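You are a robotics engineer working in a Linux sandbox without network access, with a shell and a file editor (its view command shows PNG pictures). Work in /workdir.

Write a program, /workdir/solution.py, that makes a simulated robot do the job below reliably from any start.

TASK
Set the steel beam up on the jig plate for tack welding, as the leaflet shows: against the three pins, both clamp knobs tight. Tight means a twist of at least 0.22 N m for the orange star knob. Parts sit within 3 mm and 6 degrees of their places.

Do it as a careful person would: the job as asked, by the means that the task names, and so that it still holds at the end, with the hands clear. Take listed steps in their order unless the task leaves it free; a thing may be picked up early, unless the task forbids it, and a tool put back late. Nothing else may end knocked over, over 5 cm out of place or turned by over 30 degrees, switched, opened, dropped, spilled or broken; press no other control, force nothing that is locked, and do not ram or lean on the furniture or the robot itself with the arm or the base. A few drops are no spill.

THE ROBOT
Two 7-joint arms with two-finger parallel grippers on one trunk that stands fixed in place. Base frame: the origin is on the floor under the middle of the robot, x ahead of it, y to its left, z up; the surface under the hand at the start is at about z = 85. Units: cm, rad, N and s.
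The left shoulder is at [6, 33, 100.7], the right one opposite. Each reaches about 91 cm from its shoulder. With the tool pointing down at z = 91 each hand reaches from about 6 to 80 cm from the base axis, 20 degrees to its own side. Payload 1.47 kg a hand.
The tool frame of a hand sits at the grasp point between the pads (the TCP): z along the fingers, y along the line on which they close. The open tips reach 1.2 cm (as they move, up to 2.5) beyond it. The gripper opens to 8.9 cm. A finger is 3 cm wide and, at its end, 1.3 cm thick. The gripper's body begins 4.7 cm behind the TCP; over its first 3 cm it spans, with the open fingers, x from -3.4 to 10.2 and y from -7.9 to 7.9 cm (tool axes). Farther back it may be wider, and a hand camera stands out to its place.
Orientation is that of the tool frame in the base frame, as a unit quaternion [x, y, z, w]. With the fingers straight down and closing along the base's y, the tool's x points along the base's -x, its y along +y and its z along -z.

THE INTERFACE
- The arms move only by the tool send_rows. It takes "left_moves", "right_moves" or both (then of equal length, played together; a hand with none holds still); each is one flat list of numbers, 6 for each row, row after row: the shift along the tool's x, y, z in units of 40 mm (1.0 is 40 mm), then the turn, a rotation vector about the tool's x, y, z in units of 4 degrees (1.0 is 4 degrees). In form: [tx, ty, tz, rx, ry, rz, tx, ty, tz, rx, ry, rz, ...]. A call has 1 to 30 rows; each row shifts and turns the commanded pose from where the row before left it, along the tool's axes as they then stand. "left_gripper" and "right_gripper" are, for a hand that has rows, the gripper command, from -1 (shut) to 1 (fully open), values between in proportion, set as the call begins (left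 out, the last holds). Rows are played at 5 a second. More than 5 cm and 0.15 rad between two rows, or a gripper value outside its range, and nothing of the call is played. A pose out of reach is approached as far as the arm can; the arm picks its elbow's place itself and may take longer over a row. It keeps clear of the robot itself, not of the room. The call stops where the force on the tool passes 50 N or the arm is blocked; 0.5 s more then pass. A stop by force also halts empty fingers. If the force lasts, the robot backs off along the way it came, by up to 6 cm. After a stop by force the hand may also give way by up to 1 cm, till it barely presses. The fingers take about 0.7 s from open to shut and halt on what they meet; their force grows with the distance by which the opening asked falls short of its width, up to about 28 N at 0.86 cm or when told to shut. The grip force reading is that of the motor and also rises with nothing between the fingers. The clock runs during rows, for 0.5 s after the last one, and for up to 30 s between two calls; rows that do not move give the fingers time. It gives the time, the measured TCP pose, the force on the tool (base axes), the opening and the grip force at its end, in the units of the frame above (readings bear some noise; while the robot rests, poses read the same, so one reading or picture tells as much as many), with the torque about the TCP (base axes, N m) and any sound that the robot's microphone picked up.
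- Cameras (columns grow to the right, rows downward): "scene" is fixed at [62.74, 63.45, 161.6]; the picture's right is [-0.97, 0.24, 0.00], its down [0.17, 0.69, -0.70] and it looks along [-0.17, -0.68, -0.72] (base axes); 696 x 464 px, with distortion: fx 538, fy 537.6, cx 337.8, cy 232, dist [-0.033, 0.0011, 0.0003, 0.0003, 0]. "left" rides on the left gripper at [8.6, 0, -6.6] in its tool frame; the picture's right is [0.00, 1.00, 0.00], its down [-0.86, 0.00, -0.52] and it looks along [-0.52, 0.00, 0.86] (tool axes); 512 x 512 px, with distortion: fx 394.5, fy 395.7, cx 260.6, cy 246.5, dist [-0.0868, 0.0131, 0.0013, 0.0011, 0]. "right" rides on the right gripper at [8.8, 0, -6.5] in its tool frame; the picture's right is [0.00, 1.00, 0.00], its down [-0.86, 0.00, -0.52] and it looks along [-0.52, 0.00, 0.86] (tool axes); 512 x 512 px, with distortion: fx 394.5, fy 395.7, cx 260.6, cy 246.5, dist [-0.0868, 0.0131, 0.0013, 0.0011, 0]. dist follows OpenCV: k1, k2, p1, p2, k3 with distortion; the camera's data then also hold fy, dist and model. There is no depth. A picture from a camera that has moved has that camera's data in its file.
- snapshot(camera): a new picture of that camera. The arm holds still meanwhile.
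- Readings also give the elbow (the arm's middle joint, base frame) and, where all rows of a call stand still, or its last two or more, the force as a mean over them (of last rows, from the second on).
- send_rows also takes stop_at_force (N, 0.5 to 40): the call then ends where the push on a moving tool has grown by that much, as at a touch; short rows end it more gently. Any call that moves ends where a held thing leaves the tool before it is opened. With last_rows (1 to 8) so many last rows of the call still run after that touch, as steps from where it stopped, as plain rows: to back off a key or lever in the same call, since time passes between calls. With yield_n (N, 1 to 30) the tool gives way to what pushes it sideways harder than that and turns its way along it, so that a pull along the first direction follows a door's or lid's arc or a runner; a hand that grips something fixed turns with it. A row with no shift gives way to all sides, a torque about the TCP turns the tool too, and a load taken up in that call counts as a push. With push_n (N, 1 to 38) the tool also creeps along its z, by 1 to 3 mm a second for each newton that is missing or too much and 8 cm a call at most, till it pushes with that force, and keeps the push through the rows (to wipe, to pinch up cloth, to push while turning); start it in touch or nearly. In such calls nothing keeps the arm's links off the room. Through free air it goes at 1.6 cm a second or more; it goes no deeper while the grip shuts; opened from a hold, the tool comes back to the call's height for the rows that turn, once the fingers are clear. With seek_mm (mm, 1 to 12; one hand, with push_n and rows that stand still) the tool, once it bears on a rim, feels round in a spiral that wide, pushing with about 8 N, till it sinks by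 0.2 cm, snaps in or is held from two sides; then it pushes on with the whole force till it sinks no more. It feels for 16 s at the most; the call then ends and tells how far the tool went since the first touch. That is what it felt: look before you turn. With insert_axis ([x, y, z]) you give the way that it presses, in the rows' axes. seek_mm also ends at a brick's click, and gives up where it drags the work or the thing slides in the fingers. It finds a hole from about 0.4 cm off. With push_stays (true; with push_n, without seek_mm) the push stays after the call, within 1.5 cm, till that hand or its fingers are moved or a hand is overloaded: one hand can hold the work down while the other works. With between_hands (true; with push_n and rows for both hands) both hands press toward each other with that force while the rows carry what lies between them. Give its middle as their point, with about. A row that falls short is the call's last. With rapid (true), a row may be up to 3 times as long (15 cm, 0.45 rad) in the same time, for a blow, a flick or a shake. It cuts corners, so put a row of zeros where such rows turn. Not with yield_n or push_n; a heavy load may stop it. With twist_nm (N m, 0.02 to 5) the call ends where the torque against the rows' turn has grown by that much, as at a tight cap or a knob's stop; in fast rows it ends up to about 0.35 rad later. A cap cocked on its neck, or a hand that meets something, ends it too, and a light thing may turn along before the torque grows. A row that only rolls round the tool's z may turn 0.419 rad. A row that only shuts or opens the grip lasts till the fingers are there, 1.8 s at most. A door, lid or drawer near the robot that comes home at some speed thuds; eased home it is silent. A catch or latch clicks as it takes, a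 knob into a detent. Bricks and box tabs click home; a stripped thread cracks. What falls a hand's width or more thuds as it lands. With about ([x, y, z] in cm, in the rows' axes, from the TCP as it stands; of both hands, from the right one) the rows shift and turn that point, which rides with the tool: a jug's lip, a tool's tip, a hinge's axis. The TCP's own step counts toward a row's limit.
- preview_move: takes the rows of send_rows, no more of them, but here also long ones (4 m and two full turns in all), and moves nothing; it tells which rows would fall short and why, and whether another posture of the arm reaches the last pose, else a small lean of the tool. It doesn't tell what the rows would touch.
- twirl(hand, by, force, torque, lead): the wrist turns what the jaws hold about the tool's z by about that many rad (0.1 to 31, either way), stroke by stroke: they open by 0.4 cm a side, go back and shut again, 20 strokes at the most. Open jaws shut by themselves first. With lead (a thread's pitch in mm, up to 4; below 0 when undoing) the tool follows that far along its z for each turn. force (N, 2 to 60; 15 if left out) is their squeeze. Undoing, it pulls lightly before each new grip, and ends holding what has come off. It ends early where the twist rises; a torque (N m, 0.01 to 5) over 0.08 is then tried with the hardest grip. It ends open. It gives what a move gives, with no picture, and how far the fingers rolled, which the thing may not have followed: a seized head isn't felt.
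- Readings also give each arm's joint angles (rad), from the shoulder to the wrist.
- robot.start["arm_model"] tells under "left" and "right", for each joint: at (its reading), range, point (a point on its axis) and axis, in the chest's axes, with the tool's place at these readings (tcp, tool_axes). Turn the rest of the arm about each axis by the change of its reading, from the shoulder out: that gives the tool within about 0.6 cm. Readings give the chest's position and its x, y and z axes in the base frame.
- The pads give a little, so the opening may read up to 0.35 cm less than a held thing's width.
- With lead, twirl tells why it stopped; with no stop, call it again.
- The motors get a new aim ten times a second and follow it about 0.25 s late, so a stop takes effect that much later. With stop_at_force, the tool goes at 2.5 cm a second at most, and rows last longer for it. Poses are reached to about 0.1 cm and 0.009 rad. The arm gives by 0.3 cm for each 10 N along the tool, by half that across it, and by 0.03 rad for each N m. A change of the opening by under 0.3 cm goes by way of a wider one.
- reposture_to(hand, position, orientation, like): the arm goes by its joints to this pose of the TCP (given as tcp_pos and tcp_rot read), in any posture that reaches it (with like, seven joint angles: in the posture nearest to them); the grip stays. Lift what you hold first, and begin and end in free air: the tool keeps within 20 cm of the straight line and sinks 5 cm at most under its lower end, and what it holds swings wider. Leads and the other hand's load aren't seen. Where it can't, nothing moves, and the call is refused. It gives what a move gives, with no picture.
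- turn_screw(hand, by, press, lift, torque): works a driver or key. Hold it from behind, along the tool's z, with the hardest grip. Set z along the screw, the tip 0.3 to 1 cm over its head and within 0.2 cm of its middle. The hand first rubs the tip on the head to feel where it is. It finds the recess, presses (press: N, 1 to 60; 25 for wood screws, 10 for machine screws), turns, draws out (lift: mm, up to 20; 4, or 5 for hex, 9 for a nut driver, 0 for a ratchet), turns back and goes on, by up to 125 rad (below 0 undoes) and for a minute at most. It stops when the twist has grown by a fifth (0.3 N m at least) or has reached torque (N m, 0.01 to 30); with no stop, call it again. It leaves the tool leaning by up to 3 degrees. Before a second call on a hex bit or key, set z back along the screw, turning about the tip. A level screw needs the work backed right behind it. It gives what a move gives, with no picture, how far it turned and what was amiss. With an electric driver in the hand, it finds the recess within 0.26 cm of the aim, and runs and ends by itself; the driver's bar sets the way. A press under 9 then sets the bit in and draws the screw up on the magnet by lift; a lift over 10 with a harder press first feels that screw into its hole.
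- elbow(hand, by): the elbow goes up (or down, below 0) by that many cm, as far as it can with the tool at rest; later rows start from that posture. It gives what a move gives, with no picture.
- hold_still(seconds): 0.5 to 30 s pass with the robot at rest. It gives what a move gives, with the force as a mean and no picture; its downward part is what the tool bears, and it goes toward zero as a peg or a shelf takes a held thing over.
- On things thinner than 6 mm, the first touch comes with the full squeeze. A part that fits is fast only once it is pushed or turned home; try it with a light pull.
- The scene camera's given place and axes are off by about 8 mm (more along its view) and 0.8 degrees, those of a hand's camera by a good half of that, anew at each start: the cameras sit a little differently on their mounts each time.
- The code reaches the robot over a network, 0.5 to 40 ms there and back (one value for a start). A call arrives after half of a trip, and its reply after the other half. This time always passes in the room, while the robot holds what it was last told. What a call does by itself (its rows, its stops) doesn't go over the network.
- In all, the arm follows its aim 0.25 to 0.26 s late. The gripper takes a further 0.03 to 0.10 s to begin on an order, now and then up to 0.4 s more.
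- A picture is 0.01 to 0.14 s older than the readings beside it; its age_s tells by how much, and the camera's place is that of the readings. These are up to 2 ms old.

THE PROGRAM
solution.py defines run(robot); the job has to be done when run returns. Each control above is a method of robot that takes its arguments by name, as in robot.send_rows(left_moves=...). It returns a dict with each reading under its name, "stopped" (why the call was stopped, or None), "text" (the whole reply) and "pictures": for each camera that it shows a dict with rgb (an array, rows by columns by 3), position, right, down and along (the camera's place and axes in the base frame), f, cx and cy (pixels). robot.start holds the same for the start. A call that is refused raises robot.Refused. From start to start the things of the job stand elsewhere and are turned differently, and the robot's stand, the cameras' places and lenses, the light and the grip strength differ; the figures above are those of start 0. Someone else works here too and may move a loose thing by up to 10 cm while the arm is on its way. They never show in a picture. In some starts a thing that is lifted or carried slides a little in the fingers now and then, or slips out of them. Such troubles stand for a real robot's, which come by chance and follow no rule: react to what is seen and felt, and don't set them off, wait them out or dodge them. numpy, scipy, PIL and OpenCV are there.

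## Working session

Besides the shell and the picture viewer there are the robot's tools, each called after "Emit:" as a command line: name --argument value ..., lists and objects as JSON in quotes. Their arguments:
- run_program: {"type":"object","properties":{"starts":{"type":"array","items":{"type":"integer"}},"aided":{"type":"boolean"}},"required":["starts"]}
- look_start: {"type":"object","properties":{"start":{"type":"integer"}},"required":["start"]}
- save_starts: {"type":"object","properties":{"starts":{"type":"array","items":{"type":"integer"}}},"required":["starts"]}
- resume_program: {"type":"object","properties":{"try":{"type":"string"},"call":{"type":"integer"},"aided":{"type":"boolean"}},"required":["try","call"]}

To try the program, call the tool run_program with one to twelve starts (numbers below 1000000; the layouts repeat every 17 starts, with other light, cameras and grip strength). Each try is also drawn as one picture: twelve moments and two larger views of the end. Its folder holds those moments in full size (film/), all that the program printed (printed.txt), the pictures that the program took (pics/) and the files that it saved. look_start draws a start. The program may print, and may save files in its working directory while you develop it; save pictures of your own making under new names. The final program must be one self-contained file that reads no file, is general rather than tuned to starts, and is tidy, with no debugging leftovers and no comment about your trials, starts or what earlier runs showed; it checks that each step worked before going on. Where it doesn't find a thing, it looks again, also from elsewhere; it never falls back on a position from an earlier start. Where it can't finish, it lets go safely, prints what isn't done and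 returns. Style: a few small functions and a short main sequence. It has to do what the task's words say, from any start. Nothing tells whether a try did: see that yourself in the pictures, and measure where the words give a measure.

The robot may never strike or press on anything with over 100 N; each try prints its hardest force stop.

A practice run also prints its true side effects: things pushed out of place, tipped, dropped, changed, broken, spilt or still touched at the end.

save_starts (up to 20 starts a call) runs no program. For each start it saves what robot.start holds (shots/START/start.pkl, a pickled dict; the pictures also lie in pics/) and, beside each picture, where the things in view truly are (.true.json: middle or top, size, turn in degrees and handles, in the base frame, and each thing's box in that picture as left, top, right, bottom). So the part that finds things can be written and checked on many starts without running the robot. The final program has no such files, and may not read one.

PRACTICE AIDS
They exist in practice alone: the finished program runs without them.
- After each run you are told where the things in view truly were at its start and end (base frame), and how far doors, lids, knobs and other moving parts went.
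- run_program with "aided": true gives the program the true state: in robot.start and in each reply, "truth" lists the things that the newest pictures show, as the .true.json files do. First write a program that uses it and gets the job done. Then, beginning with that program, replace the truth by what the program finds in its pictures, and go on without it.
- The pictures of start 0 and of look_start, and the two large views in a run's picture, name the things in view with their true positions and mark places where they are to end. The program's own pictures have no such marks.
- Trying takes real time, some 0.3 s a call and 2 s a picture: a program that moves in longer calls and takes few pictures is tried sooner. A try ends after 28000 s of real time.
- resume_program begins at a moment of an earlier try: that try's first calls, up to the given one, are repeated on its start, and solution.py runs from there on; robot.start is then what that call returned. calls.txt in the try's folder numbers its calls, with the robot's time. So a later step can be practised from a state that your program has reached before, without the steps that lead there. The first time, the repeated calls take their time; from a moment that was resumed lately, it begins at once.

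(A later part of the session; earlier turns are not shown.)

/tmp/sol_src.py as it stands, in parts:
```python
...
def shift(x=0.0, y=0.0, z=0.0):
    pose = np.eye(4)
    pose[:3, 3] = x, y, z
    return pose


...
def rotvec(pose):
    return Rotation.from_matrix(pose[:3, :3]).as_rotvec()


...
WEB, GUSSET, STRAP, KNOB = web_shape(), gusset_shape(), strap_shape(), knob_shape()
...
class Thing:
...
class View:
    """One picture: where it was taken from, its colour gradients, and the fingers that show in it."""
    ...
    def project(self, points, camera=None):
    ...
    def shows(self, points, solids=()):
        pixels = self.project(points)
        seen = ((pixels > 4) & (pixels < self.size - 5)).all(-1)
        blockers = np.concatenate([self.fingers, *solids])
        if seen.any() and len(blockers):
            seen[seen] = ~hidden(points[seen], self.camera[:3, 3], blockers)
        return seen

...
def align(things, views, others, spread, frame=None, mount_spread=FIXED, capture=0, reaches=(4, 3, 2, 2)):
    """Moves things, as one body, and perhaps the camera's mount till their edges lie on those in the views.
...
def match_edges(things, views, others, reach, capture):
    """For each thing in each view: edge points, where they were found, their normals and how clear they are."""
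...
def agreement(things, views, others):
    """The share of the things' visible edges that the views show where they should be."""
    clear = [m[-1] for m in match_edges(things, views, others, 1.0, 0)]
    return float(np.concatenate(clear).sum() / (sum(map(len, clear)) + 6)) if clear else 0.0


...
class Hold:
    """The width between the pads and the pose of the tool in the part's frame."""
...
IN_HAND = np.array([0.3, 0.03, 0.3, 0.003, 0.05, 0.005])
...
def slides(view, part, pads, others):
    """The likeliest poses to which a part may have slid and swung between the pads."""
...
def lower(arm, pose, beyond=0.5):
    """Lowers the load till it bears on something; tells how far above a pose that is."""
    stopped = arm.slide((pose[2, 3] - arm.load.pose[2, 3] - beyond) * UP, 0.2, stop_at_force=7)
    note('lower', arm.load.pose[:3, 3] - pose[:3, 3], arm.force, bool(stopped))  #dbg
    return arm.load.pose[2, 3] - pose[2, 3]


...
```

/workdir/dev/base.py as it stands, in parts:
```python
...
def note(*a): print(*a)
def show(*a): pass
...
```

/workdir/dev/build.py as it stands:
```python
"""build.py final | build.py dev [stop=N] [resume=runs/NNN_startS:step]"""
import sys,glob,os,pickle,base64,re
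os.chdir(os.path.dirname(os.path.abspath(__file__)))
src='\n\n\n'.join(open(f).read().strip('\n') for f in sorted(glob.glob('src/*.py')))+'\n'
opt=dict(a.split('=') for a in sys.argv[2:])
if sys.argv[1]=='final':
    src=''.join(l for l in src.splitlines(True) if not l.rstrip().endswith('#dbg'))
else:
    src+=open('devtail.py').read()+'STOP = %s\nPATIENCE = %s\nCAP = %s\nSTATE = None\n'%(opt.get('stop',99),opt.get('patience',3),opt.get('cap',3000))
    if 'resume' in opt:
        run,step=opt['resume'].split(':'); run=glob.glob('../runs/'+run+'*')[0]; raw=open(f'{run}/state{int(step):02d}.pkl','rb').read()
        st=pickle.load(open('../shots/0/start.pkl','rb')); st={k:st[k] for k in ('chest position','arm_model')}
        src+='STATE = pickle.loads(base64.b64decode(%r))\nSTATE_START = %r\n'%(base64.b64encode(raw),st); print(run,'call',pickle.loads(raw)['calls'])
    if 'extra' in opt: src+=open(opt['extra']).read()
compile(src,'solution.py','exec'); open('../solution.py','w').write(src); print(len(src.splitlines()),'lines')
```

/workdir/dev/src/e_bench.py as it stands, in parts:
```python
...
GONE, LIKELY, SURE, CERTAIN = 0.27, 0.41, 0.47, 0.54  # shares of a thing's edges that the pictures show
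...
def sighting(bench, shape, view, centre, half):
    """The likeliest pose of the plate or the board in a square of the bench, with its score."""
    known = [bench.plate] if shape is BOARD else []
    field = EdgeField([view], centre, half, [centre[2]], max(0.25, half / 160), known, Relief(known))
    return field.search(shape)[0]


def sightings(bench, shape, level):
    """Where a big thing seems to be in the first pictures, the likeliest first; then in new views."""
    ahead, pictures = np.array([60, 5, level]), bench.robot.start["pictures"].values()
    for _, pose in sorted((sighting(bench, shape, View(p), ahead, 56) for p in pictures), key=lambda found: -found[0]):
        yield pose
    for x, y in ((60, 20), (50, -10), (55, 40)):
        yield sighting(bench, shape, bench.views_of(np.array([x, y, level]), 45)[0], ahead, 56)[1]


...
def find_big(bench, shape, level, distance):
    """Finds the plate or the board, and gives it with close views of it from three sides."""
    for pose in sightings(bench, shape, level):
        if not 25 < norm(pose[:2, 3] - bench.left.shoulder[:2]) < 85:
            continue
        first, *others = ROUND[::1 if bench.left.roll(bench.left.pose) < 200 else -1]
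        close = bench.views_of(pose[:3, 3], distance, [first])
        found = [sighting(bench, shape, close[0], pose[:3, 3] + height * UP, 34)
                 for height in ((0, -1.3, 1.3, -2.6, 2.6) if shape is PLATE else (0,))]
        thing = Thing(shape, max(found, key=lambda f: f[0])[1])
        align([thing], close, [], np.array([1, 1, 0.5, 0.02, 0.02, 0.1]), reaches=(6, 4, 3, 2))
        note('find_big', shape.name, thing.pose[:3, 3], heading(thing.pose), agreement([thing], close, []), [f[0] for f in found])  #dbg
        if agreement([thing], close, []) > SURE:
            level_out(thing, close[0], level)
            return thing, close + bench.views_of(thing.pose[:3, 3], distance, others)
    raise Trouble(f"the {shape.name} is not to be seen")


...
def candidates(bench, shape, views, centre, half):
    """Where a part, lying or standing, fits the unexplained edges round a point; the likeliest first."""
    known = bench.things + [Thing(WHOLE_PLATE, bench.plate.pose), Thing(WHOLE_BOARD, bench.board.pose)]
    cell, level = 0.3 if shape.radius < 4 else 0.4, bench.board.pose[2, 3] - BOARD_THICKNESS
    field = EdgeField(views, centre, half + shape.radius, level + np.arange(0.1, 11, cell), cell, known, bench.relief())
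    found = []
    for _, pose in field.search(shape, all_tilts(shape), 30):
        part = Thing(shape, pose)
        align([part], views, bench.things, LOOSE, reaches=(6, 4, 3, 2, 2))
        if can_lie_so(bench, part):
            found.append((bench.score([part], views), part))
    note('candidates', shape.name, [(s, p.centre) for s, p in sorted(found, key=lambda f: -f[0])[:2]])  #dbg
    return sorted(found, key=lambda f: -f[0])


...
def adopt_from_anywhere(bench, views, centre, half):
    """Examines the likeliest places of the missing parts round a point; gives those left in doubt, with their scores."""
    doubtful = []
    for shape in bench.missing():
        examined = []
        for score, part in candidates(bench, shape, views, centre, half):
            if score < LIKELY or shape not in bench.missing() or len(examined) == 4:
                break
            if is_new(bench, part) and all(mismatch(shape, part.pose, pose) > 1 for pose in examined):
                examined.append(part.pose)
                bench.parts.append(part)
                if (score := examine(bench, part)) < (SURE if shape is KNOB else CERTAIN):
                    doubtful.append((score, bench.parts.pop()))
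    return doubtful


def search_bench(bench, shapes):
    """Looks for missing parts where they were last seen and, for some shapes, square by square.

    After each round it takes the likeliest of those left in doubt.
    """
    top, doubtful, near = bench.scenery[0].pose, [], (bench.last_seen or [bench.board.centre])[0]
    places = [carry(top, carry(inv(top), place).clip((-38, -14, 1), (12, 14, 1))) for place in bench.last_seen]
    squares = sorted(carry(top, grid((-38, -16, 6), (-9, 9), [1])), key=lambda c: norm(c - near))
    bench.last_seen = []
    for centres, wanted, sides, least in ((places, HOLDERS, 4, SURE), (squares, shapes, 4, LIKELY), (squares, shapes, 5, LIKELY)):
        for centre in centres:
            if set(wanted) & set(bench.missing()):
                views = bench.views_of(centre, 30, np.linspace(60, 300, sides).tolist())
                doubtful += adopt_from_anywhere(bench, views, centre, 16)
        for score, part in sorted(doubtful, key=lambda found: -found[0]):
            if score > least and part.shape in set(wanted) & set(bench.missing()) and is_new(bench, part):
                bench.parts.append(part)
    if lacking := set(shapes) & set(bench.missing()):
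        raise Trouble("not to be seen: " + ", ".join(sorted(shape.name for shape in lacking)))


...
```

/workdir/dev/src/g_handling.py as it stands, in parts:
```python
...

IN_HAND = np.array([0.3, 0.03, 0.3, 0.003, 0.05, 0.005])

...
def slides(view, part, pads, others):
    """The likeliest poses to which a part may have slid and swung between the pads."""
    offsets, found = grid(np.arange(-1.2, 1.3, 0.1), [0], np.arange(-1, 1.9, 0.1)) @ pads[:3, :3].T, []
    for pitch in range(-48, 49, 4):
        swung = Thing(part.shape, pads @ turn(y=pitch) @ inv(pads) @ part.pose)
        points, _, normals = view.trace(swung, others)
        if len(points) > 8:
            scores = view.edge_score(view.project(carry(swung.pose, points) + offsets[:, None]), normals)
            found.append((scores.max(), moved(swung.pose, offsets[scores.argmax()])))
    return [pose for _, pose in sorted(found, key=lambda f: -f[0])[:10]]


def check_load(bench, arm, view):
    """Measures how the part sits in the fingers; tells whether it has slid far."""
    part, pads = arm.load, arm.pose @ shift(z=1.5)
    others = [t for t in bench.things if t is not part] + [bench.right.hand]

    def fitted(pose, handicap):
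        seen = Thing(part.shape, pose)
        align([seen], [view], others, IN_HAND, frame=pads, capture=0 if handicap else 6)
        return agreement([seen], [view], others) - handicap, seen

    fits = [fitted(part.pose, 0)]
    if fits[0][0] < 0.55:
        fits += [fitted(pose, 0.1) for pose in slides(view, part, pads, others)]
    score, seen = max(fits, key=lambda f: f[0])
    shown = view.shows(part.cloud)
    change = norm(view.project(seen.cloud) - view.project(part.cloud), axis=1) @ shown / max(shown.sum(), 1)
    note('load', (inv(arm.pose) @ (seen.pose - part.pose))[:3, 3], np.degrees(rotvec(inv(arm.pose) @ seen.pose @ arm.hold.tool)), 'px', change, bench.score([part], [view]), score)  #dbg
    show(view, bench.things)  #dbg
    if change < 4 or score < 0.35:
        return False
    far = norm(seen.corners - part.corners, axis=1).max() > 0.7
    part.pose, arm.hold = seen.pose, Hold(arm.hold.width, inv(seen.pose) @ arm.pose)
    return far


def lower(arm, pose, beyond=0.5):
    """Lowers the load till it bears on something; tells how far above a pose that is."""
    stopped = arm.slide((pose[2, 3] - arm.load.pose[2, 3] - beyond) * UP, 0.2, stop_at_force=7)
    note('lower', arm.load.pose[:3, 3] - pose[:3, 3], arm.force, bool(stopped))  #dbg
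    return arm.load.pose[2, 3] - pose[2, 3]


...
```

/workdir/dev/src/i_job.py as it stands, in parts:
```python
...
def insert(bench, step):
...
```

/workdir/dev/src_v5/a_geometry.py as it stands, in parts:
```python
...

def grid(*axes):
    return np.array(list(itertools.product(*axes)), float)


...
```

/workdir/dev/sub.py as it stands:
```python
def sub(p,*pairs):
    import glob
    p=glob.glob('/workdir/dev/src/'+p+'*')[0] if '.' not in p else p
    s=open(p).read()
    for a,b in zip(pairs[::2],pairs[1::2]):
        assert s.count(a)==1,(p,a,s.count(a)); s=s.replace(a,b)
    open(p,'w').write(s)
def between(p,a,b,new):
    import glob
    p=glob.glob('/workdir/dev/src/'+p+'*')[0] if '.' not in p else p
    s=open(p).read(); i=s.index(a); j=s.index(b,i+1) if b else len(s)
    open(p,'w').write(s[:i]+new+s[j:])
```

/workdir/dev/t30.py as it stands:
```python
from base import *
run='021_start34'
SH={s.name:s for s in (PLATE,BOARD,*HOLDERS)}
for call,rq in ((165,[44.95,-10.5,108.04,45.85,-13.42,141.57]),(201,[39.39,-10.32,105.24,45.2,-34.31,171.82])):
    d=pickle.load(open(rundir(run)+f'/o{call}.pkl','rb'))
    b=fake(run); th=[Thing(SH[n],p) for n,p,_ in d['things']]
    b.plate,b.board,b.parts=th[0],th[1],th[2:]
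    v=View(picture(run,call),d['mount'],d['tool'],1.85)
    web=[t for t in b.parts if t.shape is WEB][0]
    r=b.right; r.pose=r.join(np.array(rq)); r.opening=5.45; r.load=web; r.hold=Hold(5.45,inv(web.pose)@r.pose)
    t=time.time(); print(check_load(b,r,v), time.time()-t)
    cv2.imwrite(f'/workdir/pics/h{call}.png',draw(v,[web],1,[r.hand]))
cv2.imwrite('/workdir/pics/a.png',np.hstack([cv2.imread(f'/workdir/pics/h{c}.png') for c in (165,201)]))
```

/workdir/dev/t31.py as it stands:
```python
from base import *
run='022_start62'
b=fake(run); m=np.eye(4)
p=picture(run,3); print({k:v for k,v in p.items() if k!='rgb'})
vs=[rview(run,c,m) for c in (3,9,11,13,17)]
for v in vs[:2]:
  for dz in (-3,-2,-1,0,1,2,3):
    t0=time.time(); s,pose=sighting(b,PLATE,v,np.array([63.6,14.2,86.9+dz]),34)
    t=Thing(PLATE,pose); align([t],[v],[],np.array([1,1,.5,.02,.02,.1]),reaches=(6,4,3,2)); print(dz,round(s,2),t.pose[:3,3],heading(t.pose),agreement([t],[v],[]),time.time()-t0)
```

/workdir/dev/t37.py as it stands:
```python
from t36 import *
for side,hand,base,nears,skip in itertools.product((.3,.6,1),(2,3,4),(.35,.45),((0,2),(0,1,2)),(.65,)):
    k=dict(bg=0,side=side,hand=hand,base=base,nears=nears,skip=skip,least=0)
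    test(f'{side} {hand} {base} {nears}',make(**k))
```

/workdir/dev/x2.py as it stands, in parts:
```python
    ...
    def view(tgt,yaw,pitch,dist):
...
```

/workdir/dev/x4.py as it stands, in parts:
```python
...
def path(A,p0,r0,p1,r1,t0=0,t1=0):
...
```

```bash
cd /workdir/dev; while pgrep -f 't35.py' >/dev/null; do sleep 3; done; export OMP_NUM_THREADS=1; timeout 500 python t36.py > /tmp/o36 & timeout 500 python t37.py > /tmp/o37; wait; cat /tmp/o36 /tmp/o37 | cut -c1-220
```

```text
022_start57 252 star knob 2.76 load [1.71 0.   0.58] [-0.04 48.88  0.04] px 46.00 0.23 0.38
022_start63 145 gusset 2.35 load [-0.77 -0.01 -1.45] [  0.02 -18.59  -0.02] px 33.24 0.47 0.51
022_start63 638 web 1.58 load [-0.   -0.01  0.15] [-0.01  0.72 -0.19] px 3.17 0.29 0.55
old [3, 13, 54] [3, 9, 13] {'knob': 1, 'sset': 1, 'web': 1} {'sset': 23, 'web': 11, 'trap': 3, 'ange': 1, 'knob': 3, ' pin': 9, 'post': 4}
{} [1, 5, 48] [1, 4, 1] {'web': 1} {'sset': 30, 'web': 5, 'trap': 3, 'ange': 1, 'knob': 2, ' pin': 5, 'post': 2}
{'bg': 0} [1, 6, 49] [1, 5, 3] {'web': 1} {'sset': 28, 'web': 6, 'trap': 4, 'knob': 2, ' pin': 6, 'post': 3}
{'side': 1} [2, 6, 38] [3, 5, 2] {'sset': 1, 'web': 1} {'sset': 21, 'web': 6, 'ange': 1, 'knob': 2, ' pin': 4, 'post': 2, 'trap': 2}
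{'side': 0} [2, 4, 71] [3, 3, 1] {'ange': 2} {'web': 13, 'sset': 30, 'ange': 14, 'trap': 3, 'knob': 2, ' pin': 7, 'post': 2}
{'base': 0.2} [1, 5, 48] [1, 4, 3] {'web': 1} {'sset': 27, 'web': 6, 'ange': 1, 'trap': 3, 'knob': 2, ' pin': 6, 'post': 3}
{'base': 0.5} [0, 2, 64] [0, 1, 1] {} {'web': 10, 'sset': 30, 'ange': 3, 'post': 6, 'trap': 3, 'knob': 3, ' pin': 9}
{'hand': 2} [1, 4, 41] [1, 4, 2] {'web': 1} {'sset': 25, 'web': 5, 'trap': 3, 'knob': 2, ' pin': 4, 'post': 2}
{'hand': 1} [6, 10, 36] [6, 9, 4] {'sset': 4, ' pin': 1, 'web': 1} {'sset': 21, 'web': 5, 'knob': 2, ' pin': 4, 'post': 2, 'trap': 2}
{'least': 0} [1, 7, 40] [1, 6, 3] {'web': 1} {'sset': 22, 'web': 5, 'trap': 3, 'ange': 1, 'knob': 2, ' pin': 5, 'post': 2}
{'least': 1} [1, 5, 43] [1, 4, 1] {'web': 1} {'sset': 25, 'web': 5, 'trap': 3, 'ange': 1, 'knob': 2, ' pin': 5, 'post': 2}
{'cell': 1} [2, 10, 45] [2, 8, 7] {' pin': 1, 'web': 1} {'sset': 22, 'web': 6, 'post': 4, 'trap': 3, 'knob': 2, ' pin': 8}
{'nears': (0, 1, 2)} [0, 3, 47] [0, 2, 1] {} {'sset': 30, 'web': 5, 'trap': 3, 'knob': 2, ' pin': 5, 'post': 2}
{'nears': (0,)} [1, 6, 47] [1, 5, 1] {'web': 1} {'sset': 30, 'web': 5, 'knob': 2, 'ange': 1, ' pin': 5, 'post': 2, 'trap': 2}
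{'skip': 0.6} [1, 5, 51] [1, 3, 1] {'web': 1} {'sset': 30, 'web': 7, 'trap': 3, 'ange': 1, 'knob': 3, ' pin': 5, 'post': 2}
{'h2': 1} [1, 5, 48] [1, 4, 1] {'web': 1} {'sset': 30, 'web': 5, 'trap': 3, 'ange': 1, 'knob': 2, ' pin': 5, 'post': 2}
0.3 2 0.35 (0, 2) [2, 10, 44] [2, 8, 7] {'knob': 2} {'sset': 19, 'web': 8, 'trap': 4, 'knob': 3, ' pin': 7, 'post': 3}
0.3 2 0.35 (0, 1, 2) [2, 9, 44] [2, 7, 7] {'knob': 2} {'sset': 19, 'web': 8, 'trap': 4, 'knob': 3, ' pin': 7, 'post': 3}
0.3 2 0.45 (0, 2) [0, 8, 45] [0, 6, 8] {} {'sset': 20, 'web': 8, 'trap': 4, 'knob': 3, ' pin': 7, 'post': 3}
0.3 2 0.45 (0, 1, 2) [0, 8, 45] [0, 6, 8] {} {'sset': 20, 'web': 8, 'trap': 4, 'knob': 3, ' pin': 7, 'post': 3}
0.3 3 0.35 (0, 2) [1, 7, 44] [1, 5, 5] {'knob': 1} {'sset': 19, 'web': 8, 'trap': 4, 'knob': 3, ' pin': 7, 'post': 3}
0.3 3 0.35 (0, 1, 2) [1, 7, 44] [1, 5, 5] {'knob': 1} {'sset': 19, 'web': 8, 'trap': 4, 'knob': 3, ' pin': 7, 'post': 3}
0.3 3 0.45 (0, 2) [0, 5, 45] [0, 3, 5] {} {'sset': 20, 'web': 8, 'trap': 4, 'knob': 3, ' pin': 7, 'post': 3}
0.3 3 0.45 (0, 1, 2) [0, 5, 45] [0, 3, 5] {} {'sset': 20, 'web': 8, 'trap': 4, 'knob': 3, ' pin': 7, 'post': 3}
0.3 4 0.35 (0, 2) [0, 6, 45] [0, 4, 4] {} {'sset': 20, 'web': 8, 'trap': 4, 'knob': 3, ' pin': 7, 'post': 3}
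0.3 4 0.35 (0, 1, 2) [0, 6, 46] [0, 4, 4] {} {'sset': 21, 'web': 8, 'trap': 4, 'knob': 3, ' pin': 7, 'post': 3}
0.3 4 0.45 (0, 2) [0, 3, 45] [0, 1, 3] {} {'sset': 20, 'web': 8, 'trap': 4, 'knob': 3, ' pin': 7, 'post': 3}
0.3 4 0.45 (0, 1, 2) [0, 3, 46] [0, 1, 3] {} {'sset': 21, 'web': 8, 'trap': 4, 'knob': 3, ' pin': 7, 'post': 3}
0.6 2 0.35 (0, 2) [3, 8, 42] [3, 5, 4] {'knob': 1, 'sset': 1, 'web': 1} {'sset': 19, 'web': 8, 'trap': 4, 'knob': 3, ' pin': 5, 'post': 3}
0.6 2 0.35 (0, 1, 2) [3, 8, 42] [3, 5, 4] {'knob': 1, 'sset': 1, 'web': 1} {'sset': 19, 'web': 8, 'trap': 4, 'knob': 3, ' pin': 5, 'post': 3}
0.6 2 0.45 (0, 2) [2, 8, 41] [2, 5, 5] {'sset': 1, 'web': 1} {'sset': 20, 'web': 8, 'knob': 3, ' pin': 5, 'post': 2, 'trap': 3}
0.6 2 0.45 (0, 1, 2) [2, 9, 41] [2, 5, 5] {'sset': 1, 'web': 1} {'sset': 20, 'web': 8, 'knob': 3, ' pin': 5, 'post': 2, 'trap': 3}
0.6 3 0.35 (0, 2) [0, 7, 42] [0, 5, 3] {} {'sset': 19, 'web': 8, 'trap': 4, 'knob': 3, ' pin': 5, 'post': 3}
0.6 3 0.35 (0, 1, 2) [0, 7, 42] [0, 5, 3] {} {'sset': 19, 'web': 8, 'trap': 4, 'knob': 3, ' pin': 5, 'post': 3}
0.6 3 0.45 (0, 2) [1, 7, 42] [1, 4, 4] {'web': 1} {'sset': 20, 'web': 8, 'trap': 4, 'knob': 3, ' pin': 5, 'post': 2}
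0.6 3 0.45 (0, 1, 2) [1, 8, 42] [1, 4, 4] {'web': 1} {'sset': 20, 'web': 8, 'trap': 4, 'knob': 3, ' pin': 5, 'post': 2}
0.6 4 0.35 (0, 2) [0, 4, 42] [0, 2, 3] {} {'sset': 19, 'web': 8, 'trap': 4, 'knob': 3, ' pin': 5, 'post': 3}
0.6 4 0.35 (0, 1, 2) [0, 4, 42] [0, 2, 3] {} {'sset': 19, 'web': 8, 'trap': 4, 'knob': 3, ' pin': 5, 'post': 3}
0.6 4 0.45 (0, 2) [0, 5, 43] [0, 3, 4] {} {'sset': 20, 'web': 8, 'trap': 4, 'knob': 3, ' pin': 6, 'post': 2}
0.6 4 0.45 (0, 1, 2) [0, 7, 43] [0, 3, 4] {} {'sset': 20, 'web': 8, 'trap': 4, 'knob': 3, ' pin': 6, 'post': 2}
1 2 0.35 (0, 2) [3, 7, 39] [4, 4, 3] {'knob': 1, 'sset': 1, 'web': 1} {'sset': 19, 'web': 8, 'knob': 3, ' pin': 5, 'post': 2, 'trap': 2}
1 2 0.35 (0, 1, 2) [3, 8, 39] [4, 4, 3] {'knob': 1, 'sset': 1, 'web': 1} {'sset': 19, 'web': 8, 'knob': 3, ' pin': 5, 'post': 2, 'trap': 2}
1 2 0.45 (0, 2) [2, 7, 40] [3, 4, 6] {'sset': 1, 'web': 1} {'sset': 20, 'web': 8, 'knob': 3, ' pin': 5, 'post': 2, 'trap': 2}
1 2 0.45 (0, 1, 2) [2, 8, 39] [3, 4, 6] {'sset': 1, 'web': 1} {'sset': 19, 'web': 8, 'knob': 3, ' pin': 5, 'post': 2, 'trap': 2}
1 3 0.35 (0, 2) [3, 6, 40] [4, 4, 3] {'knob': 1, 'sset': 1, 'web': 1} {'sset': 19, 'web': 8, 'trap': 3, 'knob': 3, ' pin': 5, 'post': 2}
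1 3 0.35 (0, 1, 2) [3, 7, 40] [4, 4, 3] {'knob': 1, 'sset': 1, 'web': 1} {'sset': 19, 'web': 8, 'trap': 3, 'knob': 3, ' pin': 5, 'post': 2}
1 3 0.45 (0, 2) [2, 6, 40] [3, 3, 4] {'sset': 1, 'web': 1} {'sset': 20, 'web': 8, 'knob': 3, ' pin': 5, 'post': 2, 'trap': 2}
1 3 0.45 (0, 1, 2) [2, 7, 40] [3, 3, 4] {'sset': 1, 'web': 1} {'sset': 20, 'web': 8, 'knob': 3, ' pin': 5, 'post': 2, 'trap': 2}
1 4 0.35 (0, 2) [1, 5, 40] [2, 3, 3] {'web': 1} {'sset': 19, 'web': 8, 'trap': 3, 'knob': 3, ' pin': 5, 'post': 2}
1 4 0.35 (0, 1, 2) [1, 6, 40] [2, 3, 3] {'web': 1} {'sset': 19, 'web': 8, 'trap': 3, 'knob': 3, ' pin': 5, 'post': 2}
1 4 0.45 (0, 2) [2, 6, 41] [3, 3, 4] {'sset': 1, 'web': 1} {'sset': 20, 'web': 8, 'trap': 3, 'knob': 3, ' pin': 5, 'post': 2}
1 4 0.45 (0, 1, 2) [2, 7, 41] [3, 2, 4] {'sset': 1, 'web': 1} {'sset': 20, 'web': 8, 'trap': 3, 'knob': 3, ' pin': 5, 'post': 2}
```

```bash
cd /workdir/dev; cat > /tmp/ed3.py <<'EOF'
import sys; sys.path.insert(0,'/workdir/dev')
from sub import *
sub('g_','IN_HAND = np.array([0.3, 0.03, 0.3, 0.003, 0.05, 0.005])','IN_HAND = np.array([0.3, 0.1, 0.3, 0.005, 0.05, 0.02])')
between('g_','def check_load(','def lower(','''def evidence(part, view, others):
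    """How strongly a view speaks for a held part's pose; edges along the pads, which a slide hardly moves, count less."""
    total = 0.0
    for *_, found, normals, clear in match_edges([part], [view], others, 1.0, 0):
        _, cell, crowd = np.unique(found // 6, axis=0, return_inverse=True, return_counts=True)
        total += (0.4 + 0.6 * normals[:, 1] ** 2) / crowd[cell.ravel()] @ (clear - 0.45)
    return total


def check_load(bench, arm, view):
    """Measures how the part sits in the fingers; tells whether it has slid far."""
    part, pads = arm.load, arm.pose @ shift(z=1.5)
    others = [t for t in bench.things if t is not part] + [bench.right.hand]

    def fitted(pose, capture, handicap):
        seen = Thing(part.shape, pose)
        align([seen], [view], others, IN_HAND, frame=pads, capture=capture)
        return evidence(seen, view, others) - handicap, seen

    score, seen = best_of(fitted(part.pose, capture, 0) for capture in (0, 12))
    if agreement([seen], [view], others) < 0.65:
        score, seen = best_of([(score, seen)] + [fitted(pose, 0, 4) for pose in slides(view, part, pads, others)])
    shown = view.shows(part.cloud)
    change = norm(view.project(seen.cloud) - view.project(part.cloud), axis=1) @ shown / max(shown.sum(), 1)
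    note('load', (inv(arm.pose) @ (seen.pose - part.pose))[:3, 3], np.degrees(rotvec(inv(arm.pose) @ seen.pose @ arm.hold.tool)), 'px', change, bench.score([part], [view]), agreement([seen], [view], others), score)  #dbg
    show(view, bench.things)  #dbg
    if change < 4 or score < 0.5:
        return False
    far = norm(seen.corners - part.corners, axis=1).max() > 0.7
    part.pose, arm.hold = seen.pose, Hold(arm.hold.width, inv(seen.pose) @ arm.pose)
    return far


''')
sub('a_','''def grid(*axes):''','''def ranked(scored):
    """Some things, each after its score, with the highest score first."""
    return sorted(scored, key=lambda entry: -entry[0])


def best_of(scored):
    return ranked(scored)[0]


def grid(*axes):''')
sub('g_','sorted(found, key=lambda f: -f[0])[:10]','ranked(found)[:10]')
sub('c_','sorted(found, key=lambda f: -f[0])','ranked(found)')
sub('e_','sorted((sighting(bench, shape, View(p), ahead, 56) for p in pictures), key=lambda found: -found[0])','ranked(sighting(bench, shape, View(p), ahead, 56) for p in pictures)',
'max(found, key=lambda f: f[0])[1]','best_of(found)[1]','    return sorted(found, key=lambda f: -f[0])\n','    return ranked(found)\n',
'sorted(doubtful, key=lambda found: -found[0])','ranked(doubtful)')
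EOF
python /tmp/ed3.py; export OMP_NUM_THREADS=1; python t30.py; python t31.py | head -8
```

```text
load [ 0.17 -0.08  0.53] [-0.27 11.9   0.9 ] px 23.09272711749575 0.16315283770892913 0.6755671618428424 9.261354593341778
True 3.6247780323028564
load [ 0.24 -0.04 -0.06] [ 0.04  0.01 -0.4 ] px 3.657927777650996 0.17475826247128462 0.7656901723435541 15.88210158509938
False 0.2491929531097412
{'position': [57.19, 2.27, 110.15], 'right': [-0.8863, 0.4631, 0.0048], 'down': [0.3991, 0.7583, 0.5154], 'along': [0.2351, 0.4587, -0.8569], 'f': 394.5, 'cx': 260.6, 'cy': 246.5, 'fy': 395.7, 'dist': [-0.0868, 0.0131, 0.0013, 0.0011, 0], 'model': 'radial', 'age_s': 0.05}
-3 0.15 [60.55 21.35 83.79] 103.1968357762428 0.15641712872395402 1.1739201545715332
-2 0.17 [66.62 22.54 84.82] -150.83188594672237 0.21266318810074483 1.1770834922790527
-1 0.17 [66.22 21.66 85.92] -150.9070727553285 0.20906300257174407 1.1453135013580322
0 0.22 [63.69 15.38 87.57] -45.28909540001285 0.3326448227753908 1.1665217876434326
1 0.4 [63.43 14.35 88.39] -45.82257505126158 0.9774547174206466 1.1693508625030518
2 0.46 [63.43 14.34 88.4 ] -45.81930338779228 0.977454337667487 1.156961441040039
3 0.26 [63.03 13.24 89.93] -45.80801600523469 0.33177499854793774 1.1702091693878174
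```

```bash
cd /workdir/dev; python - <<'EOF'
from sub import *
sub('e_','< (SURE if shape is KNOB else CERTAIN):','< CERTAIN:')
EOF
export OMP_NUM_THREADS=1; cat t10.py | head -30; timeout 300 python t10.py 2 2>&1 | tail -22 | cut -c1-160; python build.py dev patience=12 cap=5000; df -h /workdir | tail -1
```

```text
from base import *
import base; base.note=lambda *a:0
def carry_out(b,part,seat,out):
    for n in range(6):
        arm,hold,taken,then=plan_move(b,part,seat); tool=taken@hold.tool
        out.append('%s%.0f'%(arm.side[0] if then is not None else '',angle(-UP,tool[:3,2])))
        if hold.rough: out.append('ROUGH'); return
        if then is None:
            if part.shape is KNOB: out.append('x%d'%sixths(stances(b.left,b.relief(part),seat@PIN.symmetries,[hold],1.1)).max())
            return
        if isinstance(then,Handover): out.append('HO'); return
        part.pose=then; out.append('>(%.0f,%.0f)'%tuple((inv(b.board.pose)@then)[:2,3]))
    out.append('LOOP')
def drag(b,out):
    for k in range(12):
        sp=shortfall(b.left,b.plate.pose,.5)
        if not sp: break
        p=plan_pull(b)
        if p is None: break
        t=over_stud(b.left,carry(b.plate.pose,(*p[0],2.5)),p[1])
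        b.pulls+=1; b.plate.pose=pulled(b.plate.pose,p[0],p[1]*(1-.45/norm(p[1]))+b.dice.normal(0,.25,3)*[1,1,0]); out.append('%d:%.1f/%.0f'%(p[0][0],norm(p[1]),angle(t[:3,2],-UP)))
    return sp
if __name__=='__main__':
  for s in map(int,sys.argv[1:]):
    b=ideal(s); t0=time.time(); out=[]; P0=b.plate.pose
    sp=drag(b,out)
    L=inv(P0)@b.plate.pose
    print(s,' '.join(out),'short %.1f'%sp,'moved %.1f %.0f'%(norm(L[:2,3]),heading(L)),'gap %.1f'%(plate_margins(b,b.plate.pose[None])[0,0]+1.2),'%.0fs'%(time.time()-t0),end=' | '); t0=time.time(); out=[]
    for step in STEPS:
        seat=b.seat(step); shape=step.shape
2 -5:5.0/9 -5:5.0/2 short 0.0 moved 7.6 16 gap 3.9 8s | pi:20 pi:7 pi:14 fl:14 we:14 gu:20 gu:7 po:0 po:0 st:0 st:0 kn:0x4 kn:0x4 fl:14 16s
2082 lines
/dev/vda        252G  3.2G   78G   4% /
```

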